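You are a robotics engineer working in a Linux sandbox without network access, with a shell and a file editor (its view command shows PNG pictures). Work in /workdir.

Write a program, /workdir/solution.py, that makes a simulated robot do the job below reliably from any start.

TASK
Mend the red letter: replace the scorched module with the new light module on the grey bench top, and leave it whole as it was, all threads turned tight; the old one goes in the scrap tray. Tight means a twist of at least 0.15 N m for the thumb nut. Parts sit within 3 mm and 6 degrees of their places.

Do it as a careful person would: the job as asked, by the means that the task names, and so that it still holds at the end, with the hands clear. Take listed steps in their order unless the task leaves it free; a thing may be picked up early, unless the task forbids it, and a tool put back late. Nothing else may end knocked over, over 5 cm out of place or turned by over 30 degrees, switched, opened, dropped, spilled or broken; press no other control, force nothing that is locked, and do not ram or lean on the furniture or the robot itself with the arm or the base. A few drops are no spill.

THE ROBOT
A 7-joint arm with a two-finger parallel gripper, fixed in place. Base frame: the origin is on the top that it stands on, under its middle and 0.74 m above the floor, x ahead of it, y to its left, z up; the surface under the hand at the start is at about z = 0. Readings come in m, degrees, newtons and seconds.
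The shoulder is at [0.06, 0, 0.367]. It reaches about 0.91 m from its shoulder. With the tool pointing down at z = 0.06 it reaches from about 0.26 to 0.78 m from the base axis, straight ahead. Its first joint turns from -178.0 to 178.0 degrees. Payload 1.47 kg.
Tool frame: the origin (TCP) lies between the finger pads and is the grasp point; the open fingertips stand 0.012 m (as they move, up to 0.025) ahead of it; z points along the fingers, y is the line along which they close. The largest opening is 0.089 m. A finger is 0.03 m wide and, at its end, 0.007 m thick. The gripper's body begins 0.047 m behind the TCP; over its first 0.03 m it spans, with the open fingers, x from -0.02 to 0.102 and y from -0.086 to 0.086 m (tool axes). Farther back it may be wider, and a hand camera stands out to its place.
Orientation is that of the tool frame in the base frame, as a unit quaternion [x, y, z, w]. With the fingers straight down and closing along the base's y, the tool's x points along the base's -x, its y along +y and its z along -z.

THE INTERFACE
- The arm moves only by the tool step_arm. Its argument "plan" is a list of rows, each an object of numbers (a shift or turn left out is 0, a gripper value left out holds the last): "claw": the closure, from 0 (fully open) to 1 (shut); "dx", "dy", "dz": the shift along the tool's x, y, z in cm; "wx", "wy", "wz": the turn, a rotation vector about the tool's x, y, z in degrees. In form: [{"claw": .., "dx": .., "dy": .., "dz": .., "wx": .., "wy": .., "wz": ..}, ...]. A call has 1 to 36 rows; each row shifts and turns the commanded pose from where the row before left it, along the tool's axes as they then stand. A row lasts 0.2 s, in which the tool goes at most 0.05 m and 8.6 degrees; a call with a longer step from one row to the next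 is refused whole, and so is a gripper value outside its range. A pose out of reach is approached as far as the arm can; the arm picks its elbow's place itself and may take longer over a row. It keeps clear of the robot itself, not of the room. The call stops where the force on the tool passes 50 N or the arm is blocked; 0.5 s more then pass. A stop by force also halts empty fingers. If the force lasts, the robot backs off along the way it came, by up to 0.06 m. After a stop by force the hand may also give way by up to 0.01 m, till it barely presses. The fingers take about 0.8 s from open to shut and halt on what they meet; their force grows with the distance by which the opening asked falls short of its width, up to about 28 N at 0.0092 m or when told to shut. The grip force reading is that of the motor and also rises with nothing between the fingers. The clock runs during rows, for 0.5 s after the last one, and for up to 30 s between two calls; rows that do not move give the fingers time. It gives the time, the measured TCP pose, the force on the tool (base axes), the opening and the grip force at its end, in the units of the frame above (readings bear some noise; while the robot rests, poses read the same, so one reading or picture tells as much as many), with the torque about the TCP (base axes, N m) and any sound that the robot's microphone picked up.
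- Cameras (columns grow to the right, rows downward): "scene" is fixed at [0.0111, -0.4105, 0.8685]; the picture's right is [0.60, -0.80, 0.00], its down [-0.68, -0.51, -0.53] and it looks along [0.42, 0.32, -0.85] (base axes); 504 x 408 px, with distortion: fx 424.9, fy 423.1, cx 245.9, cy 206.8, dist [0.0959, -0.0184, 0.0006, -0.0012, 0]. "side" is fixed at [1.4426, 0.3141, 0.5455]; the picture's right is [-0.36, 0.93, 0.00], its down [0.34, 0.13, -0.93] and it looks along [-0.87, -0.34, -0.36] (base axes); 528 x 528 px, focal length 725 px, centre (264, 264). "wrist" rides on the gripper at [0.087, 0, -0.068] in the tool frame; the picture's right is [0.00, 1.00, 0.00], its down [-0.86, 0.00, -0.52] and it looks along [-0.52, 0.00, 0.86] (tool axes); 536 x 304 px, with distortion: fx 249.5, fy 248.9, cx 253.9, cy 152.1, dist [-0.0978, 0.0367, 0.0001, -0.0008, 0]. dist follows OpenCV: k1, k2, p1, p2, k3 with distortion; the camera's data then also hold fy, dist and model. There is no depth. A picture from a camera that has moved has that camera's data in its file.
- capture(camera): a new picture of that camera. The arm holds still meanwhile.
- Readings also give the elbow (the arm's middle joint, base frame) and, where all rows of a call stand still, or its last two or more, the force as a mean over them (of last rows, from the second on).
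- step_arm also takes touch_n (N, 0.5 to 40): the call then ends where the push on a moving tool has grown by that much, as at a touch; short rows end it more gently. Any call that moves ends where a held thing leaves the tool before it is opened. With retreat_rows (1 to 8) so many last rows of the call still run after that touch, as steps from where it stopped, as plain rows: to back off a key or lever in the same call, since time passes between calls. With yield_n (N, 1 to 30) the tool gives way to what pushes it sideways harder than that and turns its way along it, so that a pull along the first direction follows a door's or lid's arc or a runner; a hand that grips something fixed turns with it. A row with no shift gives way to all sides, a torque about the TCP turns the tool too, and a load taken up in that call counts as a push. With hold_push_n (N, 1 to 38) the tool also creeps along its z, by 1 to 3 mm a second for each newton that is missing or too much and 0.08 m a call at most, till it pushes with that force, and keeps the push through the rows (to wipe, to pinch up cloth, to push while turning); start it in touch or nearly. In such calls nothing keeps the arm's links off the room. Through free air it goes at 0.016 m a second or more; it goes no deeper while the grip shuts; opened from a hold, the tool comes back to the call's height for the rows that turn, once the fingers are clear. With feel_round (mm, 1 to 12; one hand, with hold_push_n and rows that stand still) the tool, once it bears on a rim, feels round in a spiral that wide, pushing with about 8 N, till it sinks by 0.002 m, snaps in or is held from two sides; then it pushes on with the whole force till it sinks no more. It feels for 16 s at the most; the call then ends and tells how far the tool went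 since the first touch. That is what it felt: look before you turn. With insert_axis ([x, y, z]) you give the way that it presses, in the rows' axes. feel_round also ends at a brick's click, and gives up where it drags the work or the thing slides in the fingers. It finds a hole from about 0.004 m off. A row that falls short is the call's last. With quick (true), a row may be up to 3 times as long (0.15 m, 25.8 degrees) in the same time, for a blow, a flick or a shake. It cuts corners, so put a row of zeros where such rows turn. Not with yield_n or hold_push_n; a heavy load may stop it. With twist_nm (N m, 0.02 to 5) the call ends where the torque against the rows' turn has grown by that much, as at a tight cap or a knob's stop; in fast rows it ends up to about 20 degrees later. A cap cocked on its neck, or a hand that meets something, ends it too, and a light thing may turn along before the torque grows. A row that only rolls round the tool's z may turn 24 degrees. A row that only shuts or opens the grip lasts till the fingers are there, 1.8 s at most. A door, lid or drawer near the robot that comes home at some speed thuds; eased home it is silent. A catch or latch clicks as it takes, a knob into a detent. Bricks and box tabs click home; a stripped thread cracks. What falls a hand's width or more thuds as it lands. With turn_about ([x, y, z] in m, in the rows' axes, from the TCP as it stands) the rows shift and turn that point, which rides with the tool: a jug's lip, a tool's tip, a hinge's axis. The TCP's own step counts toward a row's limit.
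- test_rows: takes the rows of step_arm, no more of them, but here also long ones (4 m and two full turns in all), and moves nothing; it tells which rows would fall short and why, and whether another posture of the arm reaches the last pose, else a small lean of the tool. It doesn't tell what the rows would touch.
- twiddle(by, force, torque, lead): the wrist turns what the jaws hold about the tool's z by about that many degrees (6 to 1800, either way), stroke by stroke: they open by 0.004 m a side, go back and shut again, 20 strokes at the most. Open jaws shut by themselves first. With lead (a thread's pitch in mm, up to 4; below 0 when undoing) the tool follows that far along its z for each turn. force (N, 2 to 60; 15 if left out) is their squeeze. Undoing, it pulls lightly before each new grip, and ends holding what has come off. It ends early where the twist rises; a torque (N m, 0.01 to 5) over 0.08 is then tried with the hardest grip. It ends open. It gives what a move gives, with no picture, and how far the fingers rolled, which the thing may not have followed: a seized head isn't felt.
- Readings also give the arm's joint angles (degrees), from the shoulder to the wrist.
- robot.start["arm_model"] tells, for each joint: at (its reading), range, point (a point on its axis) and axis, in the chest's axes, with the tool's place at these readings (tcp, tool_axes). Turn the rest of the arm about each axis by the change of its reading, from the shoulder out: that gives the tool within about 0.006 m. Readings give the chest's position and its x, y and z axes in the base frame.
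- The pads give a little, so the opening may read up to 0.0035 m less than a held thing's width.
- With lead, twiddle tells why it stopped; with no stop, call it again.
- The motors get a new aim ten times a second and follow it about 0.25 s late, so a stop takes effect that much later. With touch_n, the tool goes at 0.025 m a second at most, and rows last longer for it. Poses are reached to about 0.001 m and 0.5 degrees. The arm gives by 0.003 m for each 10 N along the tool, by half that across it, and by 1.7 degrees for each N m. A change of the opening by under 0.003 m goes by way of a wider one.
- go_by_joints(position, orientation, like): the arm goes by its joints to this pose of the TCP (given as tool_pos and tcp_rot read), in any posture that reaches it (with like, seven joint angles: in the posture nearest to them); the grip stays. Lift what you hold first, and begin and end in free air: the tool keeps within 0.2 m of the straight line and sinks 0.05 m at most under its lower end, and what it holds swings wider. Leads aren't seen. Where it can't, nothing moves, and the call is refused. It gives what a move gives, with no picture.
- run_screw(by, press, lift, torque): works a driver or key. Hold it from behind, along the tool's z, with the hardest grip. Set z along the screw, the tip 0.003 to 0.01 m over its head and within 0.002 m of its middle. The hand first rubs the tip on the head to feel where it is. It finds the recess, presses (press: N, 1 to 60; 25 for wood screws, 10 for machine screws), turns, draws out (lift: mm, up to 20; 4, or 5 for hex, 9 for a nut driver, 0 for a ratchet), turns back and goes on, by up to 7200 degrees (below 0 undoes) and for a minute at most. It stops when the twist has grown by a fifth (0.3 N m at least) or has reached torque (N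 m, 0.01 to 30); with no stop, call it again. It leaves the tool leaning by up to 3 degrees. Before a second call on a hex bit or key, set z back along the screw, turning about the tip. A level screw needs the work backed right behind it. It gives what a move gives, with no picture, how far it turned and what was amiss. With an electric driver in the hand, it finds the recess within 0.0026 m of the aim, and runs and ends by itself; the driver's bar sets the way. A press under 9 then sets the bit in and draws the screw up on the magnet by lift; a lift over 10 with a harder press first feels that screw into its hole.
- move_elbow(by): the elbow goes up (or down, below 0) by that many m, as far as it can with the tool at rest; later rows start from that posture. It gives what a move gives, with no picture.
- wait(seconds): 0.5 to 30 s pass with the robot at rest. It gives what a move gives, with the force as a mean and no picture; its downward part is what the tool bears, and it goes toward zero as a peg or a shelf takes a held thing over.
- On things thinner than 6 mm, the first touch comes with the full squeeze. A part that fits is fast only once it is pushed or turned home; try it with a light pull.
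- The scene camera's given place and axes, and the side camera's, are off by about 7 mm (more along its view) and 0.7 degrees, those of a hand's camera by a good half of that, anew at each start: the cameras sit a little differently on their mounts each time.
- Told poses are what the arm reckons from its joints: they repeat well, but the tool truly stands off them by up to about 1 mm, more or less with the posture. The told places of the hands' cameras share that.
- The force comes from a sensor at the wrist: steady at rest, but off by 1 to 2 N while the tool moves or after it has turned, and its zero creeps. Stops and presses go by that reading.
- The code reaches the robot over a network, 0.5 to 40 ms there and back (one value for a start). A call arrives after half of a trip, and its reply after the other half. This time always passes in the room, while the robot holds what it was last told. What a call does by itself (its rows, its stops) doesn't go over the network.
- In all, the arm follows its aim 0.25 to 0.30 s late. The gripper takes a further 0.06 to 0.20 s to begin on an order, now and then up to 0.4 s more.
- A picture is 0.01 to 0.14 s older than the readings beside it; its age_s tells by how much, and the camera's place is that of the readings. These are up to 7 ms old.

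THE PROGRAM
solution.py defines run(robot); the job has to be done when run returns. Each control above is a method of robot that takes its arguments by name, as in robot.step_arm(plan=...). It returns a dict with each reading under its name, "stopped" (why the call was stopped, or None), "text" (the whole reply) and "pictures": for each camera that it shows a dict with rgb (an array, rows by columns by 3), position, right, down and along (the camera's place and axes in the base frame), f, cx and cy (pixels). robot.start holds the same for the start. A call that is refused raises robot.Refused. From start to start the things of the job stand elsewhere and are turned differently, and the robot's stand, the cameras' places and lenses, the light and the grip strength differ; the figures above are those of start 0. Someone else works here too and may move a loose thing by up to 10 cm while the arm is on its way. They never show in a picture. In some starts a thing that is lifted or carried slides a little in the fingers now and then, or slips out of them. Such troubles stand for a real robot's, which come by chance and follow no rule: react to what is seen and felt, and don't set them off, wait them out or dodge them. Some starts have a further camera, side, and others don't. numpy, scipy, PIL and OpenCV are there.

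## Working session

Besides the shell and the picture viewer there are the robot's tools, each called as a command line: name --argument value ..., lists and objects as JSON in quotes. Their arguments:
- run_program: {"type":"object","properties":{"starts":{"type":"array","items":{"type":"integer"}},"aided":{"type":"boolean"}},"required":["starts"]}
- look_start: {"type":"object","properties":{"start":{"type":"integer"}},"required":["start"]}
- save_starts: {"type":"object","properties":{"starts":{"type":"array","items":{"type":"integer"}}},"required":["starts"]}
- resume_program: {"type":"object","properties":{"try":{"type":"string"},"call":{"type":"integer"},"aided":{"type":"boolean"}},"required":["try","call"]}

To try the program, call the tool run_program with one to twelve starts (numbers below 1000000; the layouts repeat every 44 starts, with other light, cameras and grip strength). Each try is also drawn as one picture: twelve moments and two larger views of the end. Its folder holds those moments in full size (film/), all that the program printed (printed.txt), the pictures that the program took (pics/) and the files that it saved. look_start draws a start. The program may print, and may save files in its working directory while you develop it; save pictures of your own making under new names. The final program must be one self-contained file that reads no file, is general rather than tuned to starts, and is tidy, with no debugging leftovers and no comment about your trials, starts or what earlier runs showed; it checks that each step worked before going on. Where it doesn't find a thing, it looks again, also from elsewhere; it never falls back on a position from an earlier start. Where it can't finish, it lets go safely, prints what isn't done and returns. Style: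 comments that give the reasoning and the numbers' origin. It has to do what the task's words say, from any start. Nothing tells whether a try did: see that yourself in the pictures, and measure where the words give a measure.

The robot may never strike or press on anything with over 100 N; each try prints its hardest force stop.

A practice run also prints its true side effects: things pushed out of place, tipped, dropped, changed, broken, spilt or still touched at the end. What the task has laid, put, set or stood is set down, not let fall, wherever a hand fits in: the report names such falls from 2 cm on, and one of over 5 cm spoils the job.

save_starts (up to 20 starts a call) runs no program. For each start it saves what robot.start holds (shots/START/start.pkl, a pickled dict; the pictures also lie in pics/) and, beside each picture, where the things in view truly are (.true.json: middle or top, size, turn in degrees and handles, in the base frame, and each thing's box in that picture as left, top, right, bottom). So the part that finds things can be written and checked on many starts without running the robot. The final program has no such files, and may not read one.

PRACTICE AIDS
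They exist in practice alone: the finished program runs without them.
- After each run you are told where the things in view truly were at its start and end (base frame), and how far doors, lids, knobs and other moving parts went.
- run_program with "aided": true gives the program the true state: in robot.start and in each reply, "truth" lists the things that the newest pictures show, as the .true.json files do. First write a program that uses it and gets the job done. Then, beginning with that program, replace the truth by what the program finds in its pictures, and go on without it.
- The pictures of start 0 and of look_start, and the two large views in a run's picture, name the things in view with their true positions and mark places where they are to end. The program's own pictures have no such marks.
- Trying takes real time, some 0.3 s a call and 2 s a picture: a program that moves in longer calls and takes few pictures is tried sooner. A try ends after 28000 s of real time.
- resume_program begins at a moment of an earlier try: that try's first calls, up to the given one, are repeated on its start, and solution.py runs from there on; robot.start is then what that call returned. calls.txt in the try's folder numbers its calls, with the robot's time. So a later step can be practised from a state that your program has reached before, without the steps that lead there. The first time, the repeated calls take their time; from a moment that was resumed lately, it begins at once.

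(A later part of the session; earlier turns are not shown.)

View /workdir/dev/m.png

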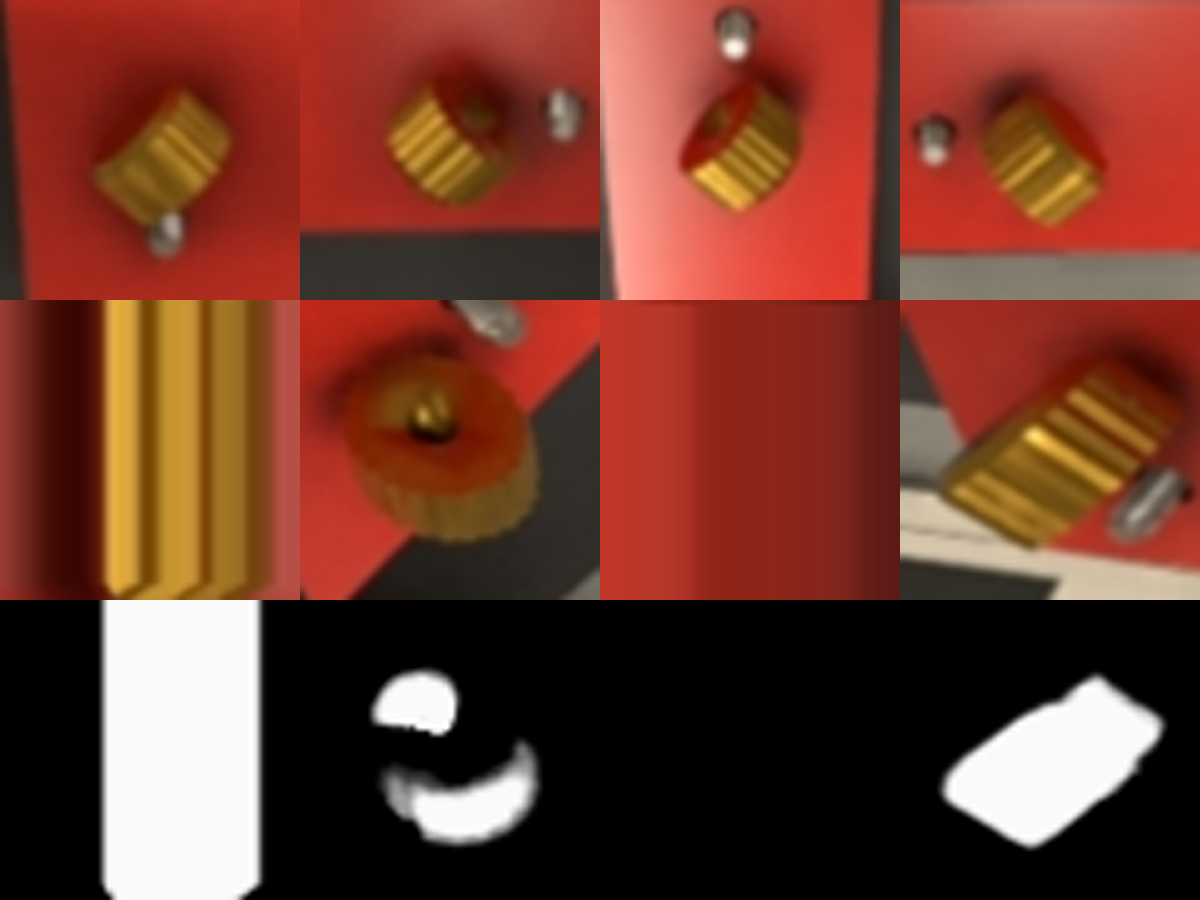

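```bash
cd /workdir && wc -l src/*.py && cat src/a_head.py src/b_parts.py src/c_view.py
```

```text
  104 src/a_head.py
  202 src/b_parts.py
  158 src/c_view.py
  156 src/d_search.py
  163 src/e_body.py
   68 src/e_room.py
  264 src/f_arm.py
  306 src/g_eyes.py
  264 src/h_hand.py
  300 src/i_job.py
 1985 total
"""Mend the red letter.

The leaflet gives the stack, from the bottom: plaque with two studs, four light
modules in cradles, reflector plate, red shell, two thumb nuts. The program
takes it down to the modules, swaps the scorched one and builds it up again.

Lengths are in m, angles in degrees. A pose is a 4 x 4 matrix in the base frame.
"""
from collections import namedtuple
from copy import copy
from functools import partial

import cv2
import numpy as np
from scipy import ndimage
from scipy.spatial.transform import Rotation


class Trouble(Exception):
    """A step that can't be finished."""


class Lost(Trouble):
    """The thing that was held has left the fingers."""


class OutOfReach(Trouble):
    """The arm can't make the move that was asked."""


# ---------------------------------------------------------------- poses

def shift(x=0.0, y=0.0, z=0.0):
    pose = np.eye(4)
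    pose[:3, 3] = x, y, z
    return pose


def turn(x=0.0, y=0.0, z=0.0):
    """The turn by a rotation vector."""
    pose = np.eye(4)
    pose[:3, :3] = cv2.Rodrigues(np.radians([x, y, z]))[0]
    return pose


def flat(x, y, z, yaw):
    """The pose of a thing that lies level."""
    return shift(x, y, z) @ turn(z=yaw)


def down(x, y, z, yaw):
    """The tool with its fingers down and its camera (tool x) towards yaw."""
    return flat(x, y, z, yaw) @ np.diag([1.0, -1.0, -1.0, 1.0])


def raised(pose, by):
    return shift(z=by) @ pose


def at_height(pose, z):
    return raised(pose, z - pose[2, 3])


def inv(pose):
    return np.linalg.inv(pose)


def apply(pose, points):
    return np.asarray(points, float) @ pose[:3, :3].T + pose[:3, 3]


def yaw_of(pose):
    return np.degrees(np.arctan2(pose[1, 0], pose[0, 0]))


def tilt_of(pose):
    return np.degrees(np.arccos(np.clip(pose[2, 2], -1, 1)))


def wrap(angle):
    return (angle + 180) % 360 - 180


def change(a, b):
    """The shift and the rotation vector, in base axes, that lead from a to b."""
    return b[:3, 3] - a[:3, 3], Rotation.from_matrix(b[:3, :3] @ a[:3, :3].T).as_rotvec(degrees=True)


def changed(pose, step, rotation=(0, 0, 0)):
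    """The pose shifted, and turned about its own origin, in base axes."""
    new = turn(*rotation) @ pose
    new[:3, 3] = pose[:3, 3] + step
    return new


def norm(vectors):
    return np.linalg.norm(vectors, axis=-1)


def apart(a, b):
    """The level distance between two poses."""
    return norm(a[:2, 3] - b[:2, 3])


# ---------------------------------------------------------------- the parts
# Sizes are measured on the parts. The letter's frame has its origin on the bench
# under the middle of the shell, x along the foot of the L and y up its stem.
# Each loose part has its origin in the middle of its underside.

# The middle lines of the L's two strokes meet here, and end as far on the other side of the origin.
BEND = (-0.048, -0.074)
PLAQUE_TOP = 0.010
PLAQUE_X, PLAQUE_Y = (-0.1038, 0.1004), (-0.125, 0.125)
BOARD_WIDTH, BOARD_TOP = 0.048, 0.013
# The edges of the board's two copper tracks, from the middle of the L's strokes.
TRACK_EDGES = (-0.0185, -0.0155, 0.0155, 0.0185)
STUDS = ((-0.048, 0.0824), (0.054, -0.074))
STUD_RADIUS, STUD_TOP = 0.003, 0.059
# Cradles: x, y and the direction of the long side.
CRADLES = ((-0.048, 0.038, 90), (-0.048, -0.018, 90), (-0.044, -0.074, 0), (0.011, -0.074, 0))
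CRADLE_TOP = 0.017
MODULE_LENGTH, MODULE_WIDTH, MODULE_HEIGHT = 0.036, 0.018, 0.011
PLATE_SEAT, PLATE_WIDTH, PLATE_HEIGHT = 0.024, 0.044, 0.004
LENS_RADIUS, LENS_HOLE_RADIUS = 0.0055, 0.0075
SHELL_WIDTH, SHELL_HEIGHT = 0.056, 0.040
SHELL_TOP = PLAQUE_TOP + SHELL_HEIGHT
NUT_WIDTH, NUT_HEIGHT, NUT_FACE_RADIUS = 0.023, 0.014, 0.0095
TRAY_LENGTH, TRAY_WIDTH, TRAY_HEIGHT, TRAY_FLOOR = 0.120, 0.090, 0.025, 0.004


def ell(width):
    """The outline of the L with strokes of this width."""
    (x, y), h = BEND, width / 2
    return np.array([(x - h, y - h), (h - x, y - h), (h - x, y + h),
                     (x + h, y + h), (x + h, h - y), (x - h, h - y)])


def rectangle(xs, ys):
    return np.array([(xs[0], ys[0]), (xs[1], ys[0]), (xs[1], ys[1]), (xs[0], ys[1])])


def oblong(length, width):
    return rectangle((-length / 2, length / 2), (-width / 2, width / 2))


def circle(x, y, radius, count=24):
    angles = np.linspace(0, 2 * np.pi, count, endpoint=False)
    return np.column_stack([x + radius * np.cos(angles), y + radius * np.sin(angles)])


def lifted(outline, z):
    return np.column_stack([outline, np.full(len(outline), z)])


class Shape:
    """A part as points on its edges, with the boxes that hide what is behind them."""

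    def __init__(self, spacing):
        self.spacing = spacing
        self.points, self.tangents = np.zeros((0, 3)), np.zeros((0, 3))
        self.boxes, self.posts = [], []

    def add(self, points, tangents):
        self.points = np.vstack([self.points, points])
        self.tangents = np.vstack([self.tangents, np.broadcast_to(tangents, points.shape)])
        return self

    def line(self, a, b):
        length = norm(b - a)
        count = max(1, int(length / self.spacing))
        return self.add(a + np.outer((np.arange(count) + 1) / (count + 1), b - a), (b - a) / length)

    def loop(self, outline, z):
        corners = lifted(outline, z)
        for a, b in zip(corners, np.roll(corners, -1, axis=0)):
            self.line(a, b)
        return self

    def ring(self, x, y, z, radius, count=16):
        spokes = circle(0, 0, 1, count)
        return self.add(lifted(spokes * radius + (x, y), z), lifted(spokes[:, ::-1] * (-1, 1), 0))

    def post(self, x, y, radius, low, high, count=6):
        """An upright cylinder, whose two edges depend on where it is seen from."""
        self.posts.append((np.array([x, y]), radius, np.linspace(low, high, count)))
        return self

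    def solid(self, outline, low, high):
        """A rectangle as one box, or the L as its foot and its stem."""
        for far in (2, 4) if len(outline) == 6 else (2,):
            self.boxes.append((np.append(outline[0], low), np.append(outline[far], high)))
        return self

    def block(self, outline, low, high):
        return self.loop(outline, low).loop(outline, high).solid(outline, low, high)

    def edges(self, eye):
        points, tangents = [self.points], [self.tangents]
        for middle, radius, heights in self.posts:
            away = eye[:2] - middle
            half = np.arccos(min(1.0, radius / norm(away)))
            for angle in np.arctan2(away[1], away[0]) + np.array([-half, half]):
                foot = middle + radius * np.array([np.cos(angle), np.sin(angle)])
                points.append([(*foot, z) for z in heights])
                tangents.append([(0, 0, 1)] * len(heights))
        return np.vstack(points), np.vstack(tangents)

    def distance(self, pose, points):
        """How far points are from the boxes; below 0 inside one."""
        points = apply(inv(pose), points)
        beyond = [np.maximum(low - points, points - high) for low, high in self.boxes]
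        return np.min([norm(np.maximum(b, 0)) + np.minimum(b.max(-1), 0) for b in beyond], axis=0)

    def hides(self, pose, eye, points, grow):
        """Which points can't be seen from the eye, with the boxes grown by that much."""
        back = inv(pose)
        eye, points = apply(back, eye), apply(back, points)
        rays = points - eye + 1e-12
        hidden = np.zeros(points.shape[:-1], bool)
        for low, high in self.boxes:
            a, b = (low - grow - eye) / rays, (high + grow - eye) / rays
            enter, leave = np.minimum(a, b).max(-1), np.maximum(a, b).min(-1)
            hidden |= (enter < leave) & (enter < 1) & (leave > 0)
        return hidden


class Drum(Shape):
    """The silhouette of a cylinder: its two sides, and the outer half of each end."""

    def __init__(self, radius, height):
        super().__init__(1)
        self.height = height
        self.ring(0, 0, 0, radius).ring(0, 0, height, radius).post(0, 0, radius, 0.2 * height, 0.8 * height, 4)

    def edges(self, eye):
        points, tangents = super().edges(eye)
        side_seen = np.sum(points[:, :2] * (eye - points)[:, :2], 1) > 0
        end_seen = np.where(points[:, 2] > 0, eye[2] > self.height, eye[2] < 0)
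        outer = (side_seen != end_seen) | (tangents[:, 2] > 0)
        return points[outer], tangents[outer]


def plaque_shape():
    """The plaque with its circuit board and studs."""
    shape = Shape(0.006).block(rectangle(PLAQUE_X, PLAQUE_Y), 0, PLAQUE_TOP)
    shape.loop(ell(BOARD_WIDTH), BOARD_TOP).solid(ell(BOARD_WIDTH), PLAQUE_TOP, BOARD_TOP)
    for x, y in np.add.outer(TRACK_EDGES, BEND):
        bend, *ends = lifted([(x, y), (x, -BEND[1]), (-BEND[0], y)], BOARD_TOP)
        shape.line(bend, ends[0]).line(bend, ends[1])
    for x, y in STUDS:
        shape.post(x, y, STUD_RADIUS, PLATE_SEAT + 0.008, STUD_TOP - 0.003)
        # The box lies just within the stud, so that it doesn't hide the stud's own edges.
        shape.solid(oblong(1.4 * STUD_RADIUS, 1.4 * STUD_RADIUS) + (x, y), BOARD_TOP, STUD_TOP)
    return shape


def plate_shape():
    shape = Shape(0.004).loop(ell(PLATE_WIDTH), PLATE_HEIGHT).solid(ell(PLATE_WIDTH), 0, PLATE_HEIGHT)
    for x, y, _ in CRADLES:
        shape.ring(x, y, PLATE_HEIGHT, LENS_HOLE_RADIUS, 12)
    return shape


def tray_shape():
    outline, x, y = oblong(TRAY_LENGTH, TRAY_WIDTH), TRAY_LENGTH / 2, TRAY_WIDTH / 2
    shape = Shape(0.008).loop(outline, TRAY_HEIGHT).solid(outline, 0, TRAY_FLOOR)
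    for side in (-1, 1):
        shape.solid(oblong(TRAY_FLOOR, TRAY_WIDTH) + (side * (x - TRAY_FLOOR / 2), 0), 0, TRAY_HEIGHT)
        shape.solid(oblong(TRAY_LENGTH, TRAY_FLOOR) + (0, side * (y - TRAY_FLOOR / 2)), 0, TRAY_HEIGHT)
    return shape


def module_shape(pads):
    """The upper face, with the copper pads at these places along it."""
    shape = Shape(0.002).loop(MODULE_OUTLINE, MODULE_HEIGHT).solid(MODULE_OUTLINE, 0, MODULE_HEIGHT)
    for x in pads:
        shape.loop(oblong(0.004, 0.010) + (x, 0), MODULE_HEIGHT)
    return shape


MODULE_OUTLINE = oblong(MODULE_LENGTH, MODULE_WIDTH)
PLAQUE, PLATE, TRAY = plaque_shape(), plate_shape(), tray_shape()
SHELL = Shape(0.004).block(ell(SHELL_WIDTH), 0, SHELL_HEIGHT)
# Of the small parts only the upper face stands out in the hand's shadow.
MODULE, SOOTY_MODULE = module_shape((-0.013, 0.013)), module_shape(())
NUT = Shape(1).ring(0, 0, NUT_HEIGHT, NUT_FACE_RADIUS, 32).solid(oblong(NUT_WIDTH, NUT_WIDTH), 0, NUT_HEIGHT)


def tip_reach(gap):
    """How far the fingertips stand ahead of the TCP.

    They ride on links 0.055 long, which gives the stated 0.012 when open and 0.025 at most.
    """
    return np.sqrt(0.055 ** 2 - (gap / 2 - 0.009) ** 2) - 0.030


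def finger_shape(gap):
    """The fingers and their knuckles in the tool's frame, as they block the wrist camera."""
    shape, tip = Shape(1), tip_reach(gap)
    for thick, short in ((0.009, 0), (0.014, 0.018), (0.035, 0.038)):
        for side in (-1, 1):
            across = sorted((side * gap / 2, side * (gap / 2 + thick)))
            shape.solid(rectangle((-0.015, 0.015), across), -0.06, tip - short)
    return shape


# ---------------------------------------------------------------- measuring in pictures

class View:
    """A picture with its camera; a wrist picture also knows the tool and the fingers."""

    def __init__(self, picture, mount=np.eye(4), tool=None, gap=0.0):
        self.rgb = np.asarray(picture["rgb"], np.float32)
        self.smooth = cv2.GaussianBlur(self.rgb, (0, 0), 0.6)
        self.told = shift(*picture["position"])
        axes = np.column_stack([picture["right"], picture["down"], picture["along"]])
        self.told[:3, :3] = Rotation.from_matrix(axes).as_matrix()
        self.pose = self.told @ mount
        self.focal = np.array([picture["f"], picture.get("fy", picture["f"])])
        # The told centre counts from the picture's corner, OpenCV from the first pixel's middle.
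        self.centre = np.array([picture["cx"], picture["cy"]]) - 0.5
        self.dist = np.asarray(picture.get("dist", np.zeros(5)), float)
        self.tool = tool
        self.fingers = [] if tool is None else [(finger_shape(gap), tool)]

    @property
    def eye(self):
        return self.pose[:3, 3]

    def tinted(self, measure):
        """The same view, showing a colour measure in shades of grey."""
        view = copy(self)
        view.smooth = np.repeat(np.float32(100 * measure(self.smooth))[..., None], 3, -1)
        return view

    def project(self, points):
        local = (np.asarray(points, float) - self.eye) @ self.pose[:3, :3]
        depth = np.maximum(local[..., 2], 1e-4)
        # Far outside the picture the lens polynomial would fold points back into it.
        x, y = np.clip(local[..., 0] / depth, -1.5, 1.5), np.clip(local[..., 1] / depth, -1.5, 1.5)
        k1, k2, p1, p2, k3 = self.dist
        r = x * x + y * y
        gain = 1 + r * (k1 + r * (k2 + r * k3))
        bent = np.stack([x * gain + 2 * p1 * x * y + p2 * (r + 2 * x * x),
                         y * gain + 2 * p2 * x * y + p1 * (r + 2 * y * y)], -1)
        return bent * self.focal + self.centre

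    def shows(self, points, others=()):
        pixels = self.project(points)
        size = np.array(self.rgb.shape[1::-1])
        seen = ((pixels > 3) & (pixels < size - 4)).all(-1)
        for shape, pose in [*self.fingers, *others]:
            seen[seen] = ~shape.hides(pose, self.eye, points[seen], 0.0012)
        return seen

    def colours(self, pixels):
        grid = pixels.reshape(len(pixels), -1, 2).astype(np.float32)
        found = cv2.remap(self.smooth, grid, None, cv2.INTER_CUBIC, borderMode=cv2.BORDER_REPLICATE)
        return found.reshape(*pixels.shape[:-1], 3)

    def match(self, shape, pose, reach, others=()):
        """Look for the picture's edge across each visible edge point, up to reach pixels off.

        Gives the points, how many pixels each moves across its edge per m along the base
        axes, and the distance to the picture's edge in pixels (nan where there is none).
        """
        points, tangents = shape.edges(apply(inv(pose), self.eye))
        points, tangents = apply(pose, points), tangents @ pose[:3, :3].T
        seen = self.shows(points, others) & ~shape.hides(pose, self.eye, points, -0.00002)
        points, tangents = points[seen], tangents[seen]
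        if not len(points):
            return points, points, np.zeros(0)
        pixels = self.project(points)
        slopes = np.stack([(self.project(points + 1e-5 * axis) - pixels) / 1e-5 for axis in np.eye(3)], -1)
        along = np.einsum("nij,nj->ni", slopes, tangents)
        along /= norm(along)[:, None] + 1e-9
        across = along[:, ::-1] * (1, -1)
        steps = np.arange(-reach - 1, reach + 1.1, 0.5)
        line = pixels[:, None] + steps[:, None] * across[:, None]
        profile = np.mean([self.colours(line + side * along[:, None]) for side in (-1, 0, 1)], axis=0)
        strength = norm(profile[:, 2:] - profile[:, :-2])
        before, here, after = strength[:, :-2], strength[:, 1:-1], strength[:, 2:]
        steps = steps[2:-2]
        # Grain makes slopes of about 2 grey levels a pixel. Of the steeper ones a near one is
        # preferred, since a part's own edge may run beside a stronger one.
        peaks = (here >= before) & (here > after) & (here > 4)
        merit = peaks * np.sqrt(here) * np.exp(-1.5 * (steps / reach) ** 2)
        best = np.arange(len(points)), merit.argmax(1)
        bend = np.minimum(before[best] - 2 * here[best] + after[best], -1e-6)
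        misses = steps[best[1]] + 0.25 * (before[best] - after[best]) / bend
        misses[merit[best] == 0] = np.nan
        return points, np.einsum("ni,nij->nj", across, slopes), misses


def weighted(rows, misses, reach):
    """Rows and right sides for least squares, with stray edges weighted down (Cauchy)."""
    found = ~np.isnan(misses)
    weights = 1 / np.sqrt(1 + (misses[found] / (0.25 * reach)) ** 2)
    return rows[found] * weights[:, None], misses[found] * weights


def motion_rows(points, slopes, origin):
    """How edge points move across their edges for a shift (m) and a turn (degrees) about origin."""
    return np.hstack([slopes, np.radians(np.cross(points - origin, slopes))])


# How far a guess may be off: along x, y, z (m) and about them (degrees).
FIXED = (1e-6, 1e-6, 1e-6, 1e-4, 1e-4, 1e-4)
LEVEL = (0.02, 0.02, 1e-6, 1e-4, 1e-4, 10)
FREE = (0.01, 0.01, 0.01, 10, 10, 10)


def fit(views, shape, guess, slack=LEVEL, reach=6, others=(), axes=np.eye(3), nudge=0):
    """The pose that lays the shape's edges on those in the views, and the share that then agree.

    The slack is meant along the given axes; others are the (shape, pose) of things in front.
    The search begins at the guess shifted by the nudge; what the views don't show stays as guessed.
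    """
    pose = changed(guess, nudge)
    prior = np.kron(np.eye(2), axes.T) / np.array(slack)[:, None]
    for span in np.maximum(2, np.round(reach * 0.8 ** np.arange(10))):
        rows, sides = [prior], [prior @ np.concatenate(change(pose, guess))]
        for view in views:
            points, slopes, misses = view.match(shape, pose, span, others)
            more_rows, more_sides = weighted(motion_rows(points, slopes, pose[:3, 3]), misses, span)
            rows.append(more_rows)
            sides.append(more_sides)
        step = np.linalg.lstsq(np.vstack(rows), np.concatenate(sides), rcond=None)[0]
        pose = changed(pose, step[:3], step[3:])
    # An edge agrees within the grain of the picture (0.7 pixels) and the error of the sizes (0.5 mm).
    agree = np.concatenate([np.abs(misses) < np.hypot(0.7, 0.0005 * norm(slopes))
                            for _, slopes, misses in (view.match(shape, pose, 3, others) for view in views)])
    return pose, agree.sum() / max(len(agree), 12)


def calibrate(views, things, mount):
    """How the wrist camera truly sits against its told place, from views of level things.

    Seen from other places and with the wrist rolled other ways, an error of the mount moves
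    a thing differently in each view, so the mount and the things' poses can be told apart.
    """
    poses = [pose for _, pose in things]
    # The mount is stated to be off by about 4 mm and 0.4 degrees.
    prior = np.diag(1 / np.array([0.004] * 3 + [0.4] * 3 + list(LEVEL) * len(things)))
    for span in (9, 9, 7, 5, 4, 3, 2, 2, 2):
        rows, sides = [prior], [prior[:, :6] @ np.concatenate(change(mount, np.eye(4)))]
        for view in views:
            for i, (shape, _) in enumerate(things):
                others = [(things[k][0], poses[k]) for k in range(i)]
                points, slopes, misses = view.match(shape, poses[i], span, others)
                block = np.zeros((len(points), len(prior)))
                block[:, :6] = -motion_rows(points, slopes, view.eye) @ np.kron(np.eye(2), view.pose[:3, :3])
                block[:, 6 * i + 6:6 * i + 12] = motion_rows(points, slopes, poses[i][:3, 3])
                more_rows, more_sides = weighted(block, misses, span)
                rows.append(more_rows)
                sides.append(more_sides)
        step = np.linalg.lstsq(np.vstack(rows), np.concatenate(sides), rcond=None)[0].reshape(-1, 6)
        mount = mount @ shift(*step[0, :3]) @ turn(*step[0, 3:])
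        poses = [changed(pose, part[:3], part[3:]) for pose, part in zip(poses, step[1:])]
        for view in views:
            view.pose = view.told @ mount
    return mount, poses
```

```bash
cd /workdir && cat src/d_search.py src/e_body.py src/e_room.py
```

```text
# ---------------------------------------------------------------- finding things by colour
# Each measure runs from 0 (no) to 1 (yes) and is a ratio, so that shade doesn't change it.

def redness(rgb):
    """The shell reads 0.55, and about 0.2 where a lamp is mirrored in it."""
    r, g, b = np.moveaxis(rgb, -1, 0)
    return np.interp((r - 2 * g + b) / (r + g + b + 30), (0.03, 0.3), (0, 1))


def yellowness(rgb):
    """Tray, brass and lens read 0.3 to 0.45; the bench under a warm lamp up to 0.06."""
    r, g, b = np.moveaxis(rgb, -1, 0)
    return np.interp((1.4 * g - 0.4 * r - b) / (g + b + 20), (0.1, 0.25), (0, 1))


def brownness(rgb):
    """Scorched plastic is 0.25 warmer than the greys round it, yet neither red nor yellow."""
    warmth = (rgb[..., 0] - rgb[..., 2]) / (rgb[..., 0] + rgb[..., 2] + 20)
    return np.interp(warmth - np.median(warmth), (0.05, 0.15), (0, 1)) * (1 - redness(rgb)) * (1 - yellowness(rgb))


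def relief(rgb):
    """The brightness against that of the surroundings, as a logarithm."""
    grey = np.clip(rgb.mean(-1), 0, 255).astype(np.uint8)
    return np.log((grey + 5.0) / (cv2.medianBlur(grey, 45) + 5.0))


def paleness(rgb):
    return np.interp(relief(rgb), (0.03, 0.25), (0, 1))


def darkness(rgb):
    return np.interp(-relief(rgb), (0.1, 0.4), (0, 1))


class Part:
    """A kind of thing: its edges, its outline and height, and the marks by which it is found from above.

    A mark is a measure that is high inside one outline and low from there out to a second.
    The part looks the same after a turn by period.
    """

    def __init__(self, name, shape, outline, height, period, marks):
        self.name, self.shape, self.height, self.period, self.marks = name, shape, height, period, marks
        self.corners = np.vstack([lifted(outline, 0), lifted(outline, height)])
        self.middle = np.array([0, 0, height / 2])
        self.small = norm(outline).max() < 0.03
        self.cell = 0.002 if self.small else 0.005
        self.radius = max(norm(outer).max() for _, _, outer in marks or [(None, None, outline)])

    def stencil(self, outline, yaw):
        half = int(self.radius / self.cell) + 1
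        corners = apply(turn(z=yaw), lifted(outline, 0))[:, :2] / self.cell + half + 0.5
        fine = cv2.fillPoly(np.zeros((8 * half + 4,) * 2, np.float32), [np.int32(4 * corners)], 1)
        return cv2.resize(fine, None, fx=0.25, fy=0.25, interpolation=cv2.INTER_AREA)

    def search(self, view, centre, half, count=4):
        """The likeliest (score, pose) within half of the centre, for a part that lies at its height."""
        points = level_grid(centre, half, self.cell, centre[2] + self.height)
        colours, seen = view.colours(view.project(points)), view.shows(points)
        evidence = [np.float32(measure(colours) * seen) for measure, _, _ in self.marks]
        yaws = np.arange(0, self.period, np.degrees(1.5 * self.cell / self.radius))
        scores = np.ones((len(yaws), *seen.shape), np.float32)
        for score, yaw in zip(scores, yaws):
            for image, (_, inner, outer) in zip(evidence, self.marks):
                inside = self.stencil(inner, yaw)
                around = np.maximum(self.stencil(outer, yaw) - inside, 0)
                kernel = inside / inside.sum() - around / around.sum()
                np.minimum(score, cv2.filter2D(image, -1, kernel, borderType=cv2.BORDER_REPLICATE), out=score)
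        best, found = scores.max(0), []
        while len(found) < count and best.max() > 0.25:
            at = np.unravel_index(best.argmax(), best.shape)
            found.append((best[at], flat(*points[at][:2], centre[2], yaws[scores[:, at[0], at[1]].argmax()])))
            best[norm(points - points[at]) < self.radius] = 0
        return found

    def search_near(self, view, centre):
        return self.search(view, centre, 0.04 + 2 * self.radius) if self.marks else []


def level_grid(centre, half, cell, z):
    steps = cell * np.arange(-int(half / cell), int(half / cell) + 1)
    x, y = np.meshgrid(centre[0] + steps, centre[1] + steps)
    return np.stack([x, y, np.full_like(x, z)], -1)


MODULE_SURROUND, TRAY_OUTLINE = oblong(0.05, 0.032), oblong(TRAY_LENGTH, TRAY_WIDTH)
LETTER = Part("letter", PLAQUE, rectangle(PLAQUE_X, PLAQUE_Y), PLAQUE_TOP, 360, [])
RED_SHELL = Part("red shell", SHELL, ell(SHELL_WIDTH), SHELL_HEIGHT, 360, [(redness, ell(SHELL_WIDTH), ell(0.12))])
REFLECTOR = Part("reflector plate", PLATE, ell(PLATE_WIDTH), PLATE_HEIGHT, 360,
                 [(paleness, ell(PLATE_WIDTH), ell(0.06))])
LIGHT_MODULE = Part("light module", MODULE, MODULE_OUTLINE, MODULE_HEIGHT, 180,
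                    [(paleness, MODULE_OUTLINE, MODULE_SURROUND),
                     (yellowness, circle(0, 0, LENS_RADIUS), MODULE_SURROUND)])
SCORCHED_MODULE = Part("scorched module", SOOTY_MODULE, MODULE_OUTLINE, MODULE_HEIGHT, 180,
                       [(darkness, MODULE_OUTLINE, MODULE_SURROUND)])
THUMB_NUT = Part("thumb nut", NUT, circle(0, 0, NUT_WIDTH / 2), NUT_HEIGHT, 1,
                 [(yellowness, circle(0, 0, NUT_FACE_RADIUS), circle(0, 0, 0.022))])
SCRAP_TRAY = Part("scrap tray", TRAY, TRAY_OUTLINE, TRAY_HEIGHT, 180, [(yellowness, TRAY_OUTLINE, oblong(0.17, 0.14))])


# ---------------------------------------------------------------- small things that have fallen

def blobs(views, measure, centre, half, solids):
    """Places that have the colour from every side and aren't part of a known solid; the largest first."""
    points = np.stack([level_grid(centre, half, 0.0025, z) for z in np.arange(-0.02, 0.1, 0.004)])
    coloured = []
    for view in views:
        pixels = np.float32(view.project(points)).reshape(len(points), -1, 2)
        coloured.append(cv2.remap(np.float32(measure(view.smooth)), pixels, None, cv2.INTER_LINEAR) > 0.5)
    coloured = np.reshape(coloured, (len(views), *points.shape[:-1]))
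    inside = coloured.sum(0) >= 2
    # A view has no say on a point that it can't see, unless the point is buried from all of them.
    framed, clear = (np.array([view.shows(points[inside], others) for view in views]) for others in ((), solids))
    inside[inside] = (coloured[:, inside] | ~np.where(clear.any(0), clear, framed)).all(0)
    labels, count = ndimage.label(inside)
    sizes = np.bincount(labels.ravel())
    middles = [points[labels == k].mean(0) for k in sorted(range(1, count + 1), key=lambda k: -sizes[k])[:20]
               if sizes[k] > 12]
    # Over the shell the plaque has only its studs, on which a nut may sit.
    return [middle for middle in middles if all(shape.distance(pose, middle) > 0.0035 for shape, pose in solids
                                                if shape is not PLAQUE or middle[2] < SHELL_TOP)]


# How a fallen part is told: the colours that give it away; the measure in which its outline is
# sought, if not in the picture itself; for each way of lying, a shape and the part's pose in that
# shape's frame; and a colour at a height on its axis, which shows which end is which.
Signs = namedtuple("Signs", "colours tint attitudes end_colour end_height")
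NUT_DRUM = Drum(NUT_WIDTH / 2, NUT_HEIGHT)
MODULE_FACES = [(Shape(0.002).loop(MODULE_OUTLINE, 0), np.eye(4), shift(z=-MODULE_HEIGHT)),
                (Shape(0.002).loop(oblong(MODULE_LENGTH, MODULE_HEIGHT), 0), np.eye(4),
                 turn(x=90) @ shift(0, -MODULE_WIDTH / 2, -MODULE_HEIGHT / 2))]
SIGNS = {LIGHT_MODULE: Signs((yellowness, paleness), None, MODULE_FACES, yellowness, MODULE_HEIGHT + 0.002),
         SCORCHED_MODULE: Signs((brownness, darkness), None, MODULE_FACES, darkness, MODULE_HEIGHT + 0.002),
         THUMB_NUT: Signs((yellowness,), yellowness,
                          [(NUT_DRUM, turn(x=tip) @ shift(z=-NUT_HEIGHT / 2), np.eye(4)) for tip in (0, 90)],
                          darkness, 0)}


def fallen_pose(views, part, point, solids):
    """How a small part lies at a point, and the share of its edges that agree."""
    signs = SIGNS[part]
    outlined = [view.tinted(signs.tint) for view in views] if signs.tint else views
    fits = [(*fit(outlined, shape, flat(*point, yaw) @ lying, FREE, 10, solids), within)
            for shape, lying, within in signs.attitudes for yaw in range(0, 180, 20)]
    pose, share, within = max(fits, key=lambda result: result[1])

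    def end_shown(pose):
        end = apply(pose, [(0, 0, signs.end_height)])
        facing = [view for view in views if (view.eye - end[0]) @ (end[0] - apply(pose, part.middle)) > 0]
        return sum(view.tinted(signs.end_colour).colours(view.project(end)).mean() for view in facing)

    turned_over = shift(*part.middle) @ turn(x=180) @ shift(*-part.middle)
    return max((pose @ within, pose @ within @ turned_over), key=end_shown), share


# ---------------------------------------------------------------- the arm's geometry

SHOULDER = np.array([0.06, 0.0, 0.367])
# The robot's own stand, measured in pictures: the plate under the arm, and the mast on it.
STAND_LOW, STAND_TOP = 0.06, 0.10
STAND = Shape(1).solid(rectangle((-0.14, 0.14), (-0.135, 0.215)), STAND_LOW, STAND_TOP)
MAST, MAST_RADIUS = np.array([-0.095, 0.17]), 0.03
PEDESTAL_RADIUS, COLUMN_RADIUS = 0.115, 0.063
# The links as balls, sized to where the arm stops itself: the joint that carries the ball,
# its place from that joint with the arm stretched upright, and its radius.
SHOULDER_BALLS = np.array([(1, 0, 0.085, 0, 0.051), (1, 0, 0.075, 0.09, 0.058)])
ARM_BALLS = np.array([(3, 0, -0.025, 0, 0.075),                                 # elbow
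                      (4, 0, 0, -0.2, 0.045), (4, 0, 0, -0.11, 0.052),          # forearm
                      (4, 0, -0.065, -0.07, 0.038), (4, 0, -0.087, 0, 0.036),   # its bow
                      (5, 0, 0, 0, 0.045), (5, -0.037, -0.04, 0, 0.038)])       # wrist
# The arm may swing its elbow otherwise than foreseen, which changes all joints but the fourth.
JOINT_MARGINS = np.array([10, 10, 10, 3, 10, 10, 10])
# Joint angles to begin a search from, for a tool straight ahead. Close to the stand only those with
# a rolled forearm reach, as that sets the wrist beside the tool instead of behind it.
POSTURES = np.array([(-swing, 5, swing, 150, roll, 25, 0) for swing, roll in (
    (0, 0), (25, 15), (50, 40), (20, 60), (40, 85), (10, 100), (25, 125), (10, -40), (10, -80), (10, -120))]
    + [(-114, 57, 81, 171, -93, 56, 0), (-65, 34, 83, 173, 94, -34, 0), (-45, 9, 66, 170, 128, -10, 0)], float)


def hand_balls(gap):
    """The hand as balls: x, y, z in the tool's frame, and radius."""
    finger, hinge, knuckle = gap / 2 + 0.010, gap / 2 + 0.028, 0.037 + gap / 3
    return np.array([
        (0, gap / 2, 0.010, 0.016), (0, -gap / 2, 0.010, 0.016),        # fingertips
        (0, finger, -0.015, 0.018), (0, -finger, -0.015, 0.018),
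        (0, hinge, -0.030, 0.022), (0, -hinge, -0.030, 0.022),
        (0, knuckle, -0.055, 0.020), (0, -knuckle, -0.055, 0.020),
        (0, 0.020, -0.100, 0.038), (0, -0.020, -0.100, 0.038),          # housing
        (0, 0, -0.170, 0.042), (0, 0, -0.245, 0.045),                   # flange and wrist
        (0.088, 0, -0.080, 0.027), (-0.050, 0, -0.100, 0.027)])         # camera, and the box opposite


def bearing(point):
    """Distance and direction of a point from the arm's first axis."""
    x, y = point[:2] - SHOULDER[:2]
    return np.hypot(x, y), np.degrees(np.arctan2(y, x))


def stand_distance(points):
    """How far points are from the robot's fixed parts."""
    ground, z = points[..., :2], points[..., 2]
    pedestal = np.maximum(norm(ground) - PEDESTAL_RADIUS, z - STAND_LOW)
    column = np.hypot(norm(ground - SHOULDER[:2]), np.maximum(z - SHOULDER[2], 0)) - COLUMN_RADIUS
    return np.min([STAND.distance(np.eye(4), points), pedestal, column, norm(ground - MAST) - MAST_RADIUS], axis=0)


def carried(frames, points):
    """Each point moved by its own frame."""
    return (frames[..., :3, :3] @ points[..., None])[..., 0] + frames[..., :3, 3]


def crowding(margin, wanted):
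    """A cost that is 0 with the wanted margin and 10 with none left."""
    return 10 * np.maximum(1 - margin / wanted, 0) ** 2


class Body:
    """Kinematics for many postures at once, from the model that the robot gives."""

    def __init__(self, start):
        model = start["arm_model"]
        chest = shift(*start["chest position"])
        chest[:3, :3] = np.transpose(start["chest axes"])
        self.limits, self.points = np.array(model["range"]), apply(chest, model["point"])
        self.axes = np.array(model["axis"]) @ chest[:3, :3].T
        self.axes /= norm(self.axes)[:, None]
        tool = shift(*model["tcp"])
        tool[:3, :3] = Rotation.from_matrix(np.transpose(model["tool_axes"])).as_matrix()
        # Restate the model for all joints at 0.
        frames = self.frames(-np.array([model["at"]]))
        self.tool = frames[0, -1] @ chest @ tool
        (self.points,), (self.axes,) = self.lines(frames)

    def frames(self, joints):
        """How each link has moved from where it is with all joints at 0."""
        frames = [np.eye(4)]
        for point, axis, angle in zip(self.points, self.axes, np.radians(joints).T[..., None, None]):
            twist = np.zeros((4, 4))
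            twist[:3, :3], twist[:3, 3] = np.cross(np.eye(3), axis), np.cross(point, axis)
            frames.append(frames[-1] @ (np.eye(4) + np.sin(angle) * twist + (1 - np.cos(angle)) * (twist @ twist)))
        return np.stack(frames[1:], 1)

    def lines(self, frames):
        """Each joint's point and axis."""
        return carried(frames, self.points), (frames[..., :3, :3] @ self.axes[..., None])[..., 0]

    def tools(self, frames):
        return frames[:, -1] @ self.tool

    def joint_effects(self, frames):
        """How each joint moves the tool; a turn counts as a shift on a lever of 0.3 m."""
        points, axes = self.lines(frames)
        return np.concatenate([np.cross(axes, self.tools(frames)[:, None, :3, 3] - points), 0.3 * axes], -1)

    def middles(self, frames, balls):
        links = np.int32(balls[:, 0])
        return carried(frames[:, links], self.points[links] + balls[:, 1:4])

    def follow(self, joints, goals, stride=8):
        """Bring each posture to its goal by the least joint motion, as the arm does in rows.

        No joint turns by more than the stride at a time. Also gives how far each falls short.
        """
        joints, short = np.array(joints), np.full(len(goals), np.inf)
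        for _ in range(14):
            moving = np.flatnonzero(short > 0.0003)
            if not len(moving):
                break
            frames = self.frames(joints[moving])
            tools, aims = self.tools(frames), goals[moving]
            turns = Rotation.from_matrix(aims[:, :3, :3] @ tools[:, :3, :3].transpose(0, 2, 1)).as_rotvec()
            error = np.hstack([aims[:, :3, 3] - tools[:, :3, 3], 0.3 * turns])
            columns = self.joint_effects(frames)
            square = columns.transpose(0, 2, 1) @ columns + 2e-5 * np.eye(6)
            step = np.degrees(columns @ np.linalg.solve(square, error[..., None]))[..., 0]
            joints[moving] += step / np.maximum(1, np.abs(step).max(1, keepdims=True) / stride)
            short[moving] = norm(error)
        return joints, short

    def postures(self, goals):
        """For each goal a spread of postures, with the elbow swung and the forearm rolled either way."""
        kinds = np.vstack([POSTURES, POSTURES * (-1, 1, -1, 1, -1, 1, 1)])
        goals, joints = np.repeat(goals, len(kinds), axis=0), np.tile(kinds, (len(goals), 1))
        joints[:, 0] += [bearing(goal[:3, 3])[1] for goal in goals]
        joints[:, 6] = [yaw_of(tool) - yaw_of(goal) for tool, goal in zip(self.tools(self.frames(joints)), goals)]
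        joints, _ = self.follow(joints, goals, 30)
        joints[:, 6] = wrap(joints[:, 6])
        return joints.reshape(-1, len(kinds), 7)

    def strain(self, joints, hand, room, by_rows=True):
        """How near each posture comes to a joint's end, to the robot itself or to things in the room."""
        frames = self.frames(joints)
        middles = np.hstack([carried(self.tools(frames)[:, None], hand[:, :3]), self.middles(frames, ARM_BALLS)])
        radii = np.append(hand[:, 3], ARM_BALLS[:, 4])
        shoulder = norm(middles[:, :, None] - self.middles(frames, SHOULDER_BALLS)[:, None]) - SHOULDER_BALLS[:, 4]
        itself = np.minimum(stand_distance(middles), shoulder.min(-1))
        spare = (np.minimum(joints - self.limits[:, 0], self.limits[:, 1] - joints) / JOINT_MARGINS).min(1)
        # With upper arm and forearm both upright, the tool can't be leant sideways: a singular posture.
        effects = self.joint_effects(frames)
        weakest = np.sqrt(np.abs(np.linalg.eigvalsh(effects.transpose(0, 2, 1) @ effects)[:, 0]))
        elbow_height = middles[:, len(hand), 2]
        return np.max([crowding(spare, 1), by_rows * crowding(weakest, 0.04), crowding((itself - radii).min(1), 0.02),
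                       crowding((room(middles) - radii).min(1) + 0.005, 0.03), crowding(elbow_height - 0.3, 0.22)], 0)

    def trace(self, joints, paths, hand, room):
        """Follow the paths from one posture, or each from its own: the worst and mean strains, and the last postures."""
        worst, mean = np.zeros(len(paths)), np.zeros(len(paths))
        joints, lengths = np.broadcast_to(joints, (len(paths), 7)).copy(), np.array([len(path) for path in paths])
        for k in range(lengths.max()):
            alive = np.flatnonzero((k < lengths) & (worst < 30))
            if len(alive):
                joints[alive], error = self.follow(joints[alive], np.array([paths[i][k] for i in alive]))
                strain = self.strain(joints[alive], hand, room) + 100 * (error > 0.002)
                worst[alive] = np.maximum(worst[alive], strain)
                mean[alive] += strain / lengths[alive]
        return worst, mean, joints


# ---------------------------------------------------------------- the bench

def plain_patches(view):
    """Number the patches of a picture that are grey and have no edge in them; the rest is 0."""
    logs = np.log(cv2.GaussianBlur(view.rgb, (0, 0), 1.0) + 10)
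    slopes = [cv2.Sobel(logs.mean(-1), -1, *order) / 8 for order in ((1, 0), (0, 1))]
    # Shadows change by under 2 % a pixel, the edge of the leaflet's paper by 5 % or more.
    plain = (np.hypot(*slopes) < 0.022) & (np.ptp(logs, axis=-1) < 0.35)
    plain = cv2.morphologyEx(np.uint8(plain), cv2.MORPH_OPEN, disc(3))
    return cv2.connectedComponents(plain, connectivity=4)[1]


def disc(radius):
    return cv2.getStructuringElement(cv2.MORPH_ELLIPSE, (2 * int(radius) + 1,) * 2)


class Walls:
    """The corner in which the bench stands. Its walls are too plain to be told from the bench's top in
    a picture; they run 0.38 behind the letter's middle and 0.6 to its right, and leave the stand room."""

    def __init__(self, letter):
        self.into_corner = inv(at_height(letter, 0))
        self.corner = np.maximum((0.6, 0.38), apply(self.into_corner, SHOULDER)[:2] + 0.24)

    def distance(self, points):
        return (self.corner - apply(self.into_corner, points)[..., :2]).min(-1)


class Bench:
    """A map round the letter: where the bench is bare, and where tall things may stand."""

    HALF, CELL = 0.7, 0.005
    # The one tall thing is the leaflet, which leans away along the letter's stem at this slope.
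    TALL, SLOPE = 0.27, np.radians(62)

    def __init__(self, views, letter, walls):
        self.letter, self.points = letter, level_grid(letter[:3, 3], self.HALF, self.CELL, 0)
        beside = PLAQUE.distance(letter, self.points)
        bare = np.zeros(beside.shape, bool)
        for view in views:
            # The bench is that plain patch which borders on the plaque.
            seen = view.shows(self.points, [(SHELL, raised(letter, PLAQUE_TOP)), (PLAQUE, letter)])
            columns, rows = np.int32(view.project(self.points[seen]) + 0.5).T
            patches = plain_patches(view)[rows, columns]
            border = patches[(beside[seen] > 0.01) & (beside[seen] < 0.025)]
            bare[seen] |= np.isin(patches, [k for k in np.unique(border) if k and np.mean(border == k) > 0.12])
        under_stand = STAND.distance(shift(z=-STAND_LOW), self.points)
        self.elbow_room = self.depth(bare & (under_stand > 0) & (walls.distance(self.points) > 0))
        # The letter and the stand are known; gaps no wider than the tray hide only low things.
        low = np.uint8(bare | (beside < 0.015) | (under_stand < 0.06))
        low = cv2.morphologyEx(low, cv2.MORPH_CLOSE, disc(0.07 / self.CELL)) > 0
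        self.inside_tall = self.depth(~low) - self.depth(low)

    def depth(self, region):
        return cv2.distanceTransform(np.uint8(region), cv2.DIST_L2, 5) * self.CELL

    def at(self, chart, points):
        cells = np.int32((points[..., :2] - self.points[0, 0, :2]) / self.CELL + 0.5).clip(0, len(chart) - 1)
        return chart[cells[..., 1], cells[..., 0]]

    def distance(self, points):
        """About how far points are from the tall things."""
        z, stem = points[..., 2], self.letter[:3, 1]
        lean = np.maximum(z, 0) / np.tan(self.SLOPE)
        feet = points - np.clip((points - self.letter[:3, 3]) @ stem, -lean, lean)[..., None] * stem
        return np.maximum(-self.at(self.inside_tall, feet) * np.sin(self.SLOPE), z - self.TALL)
```

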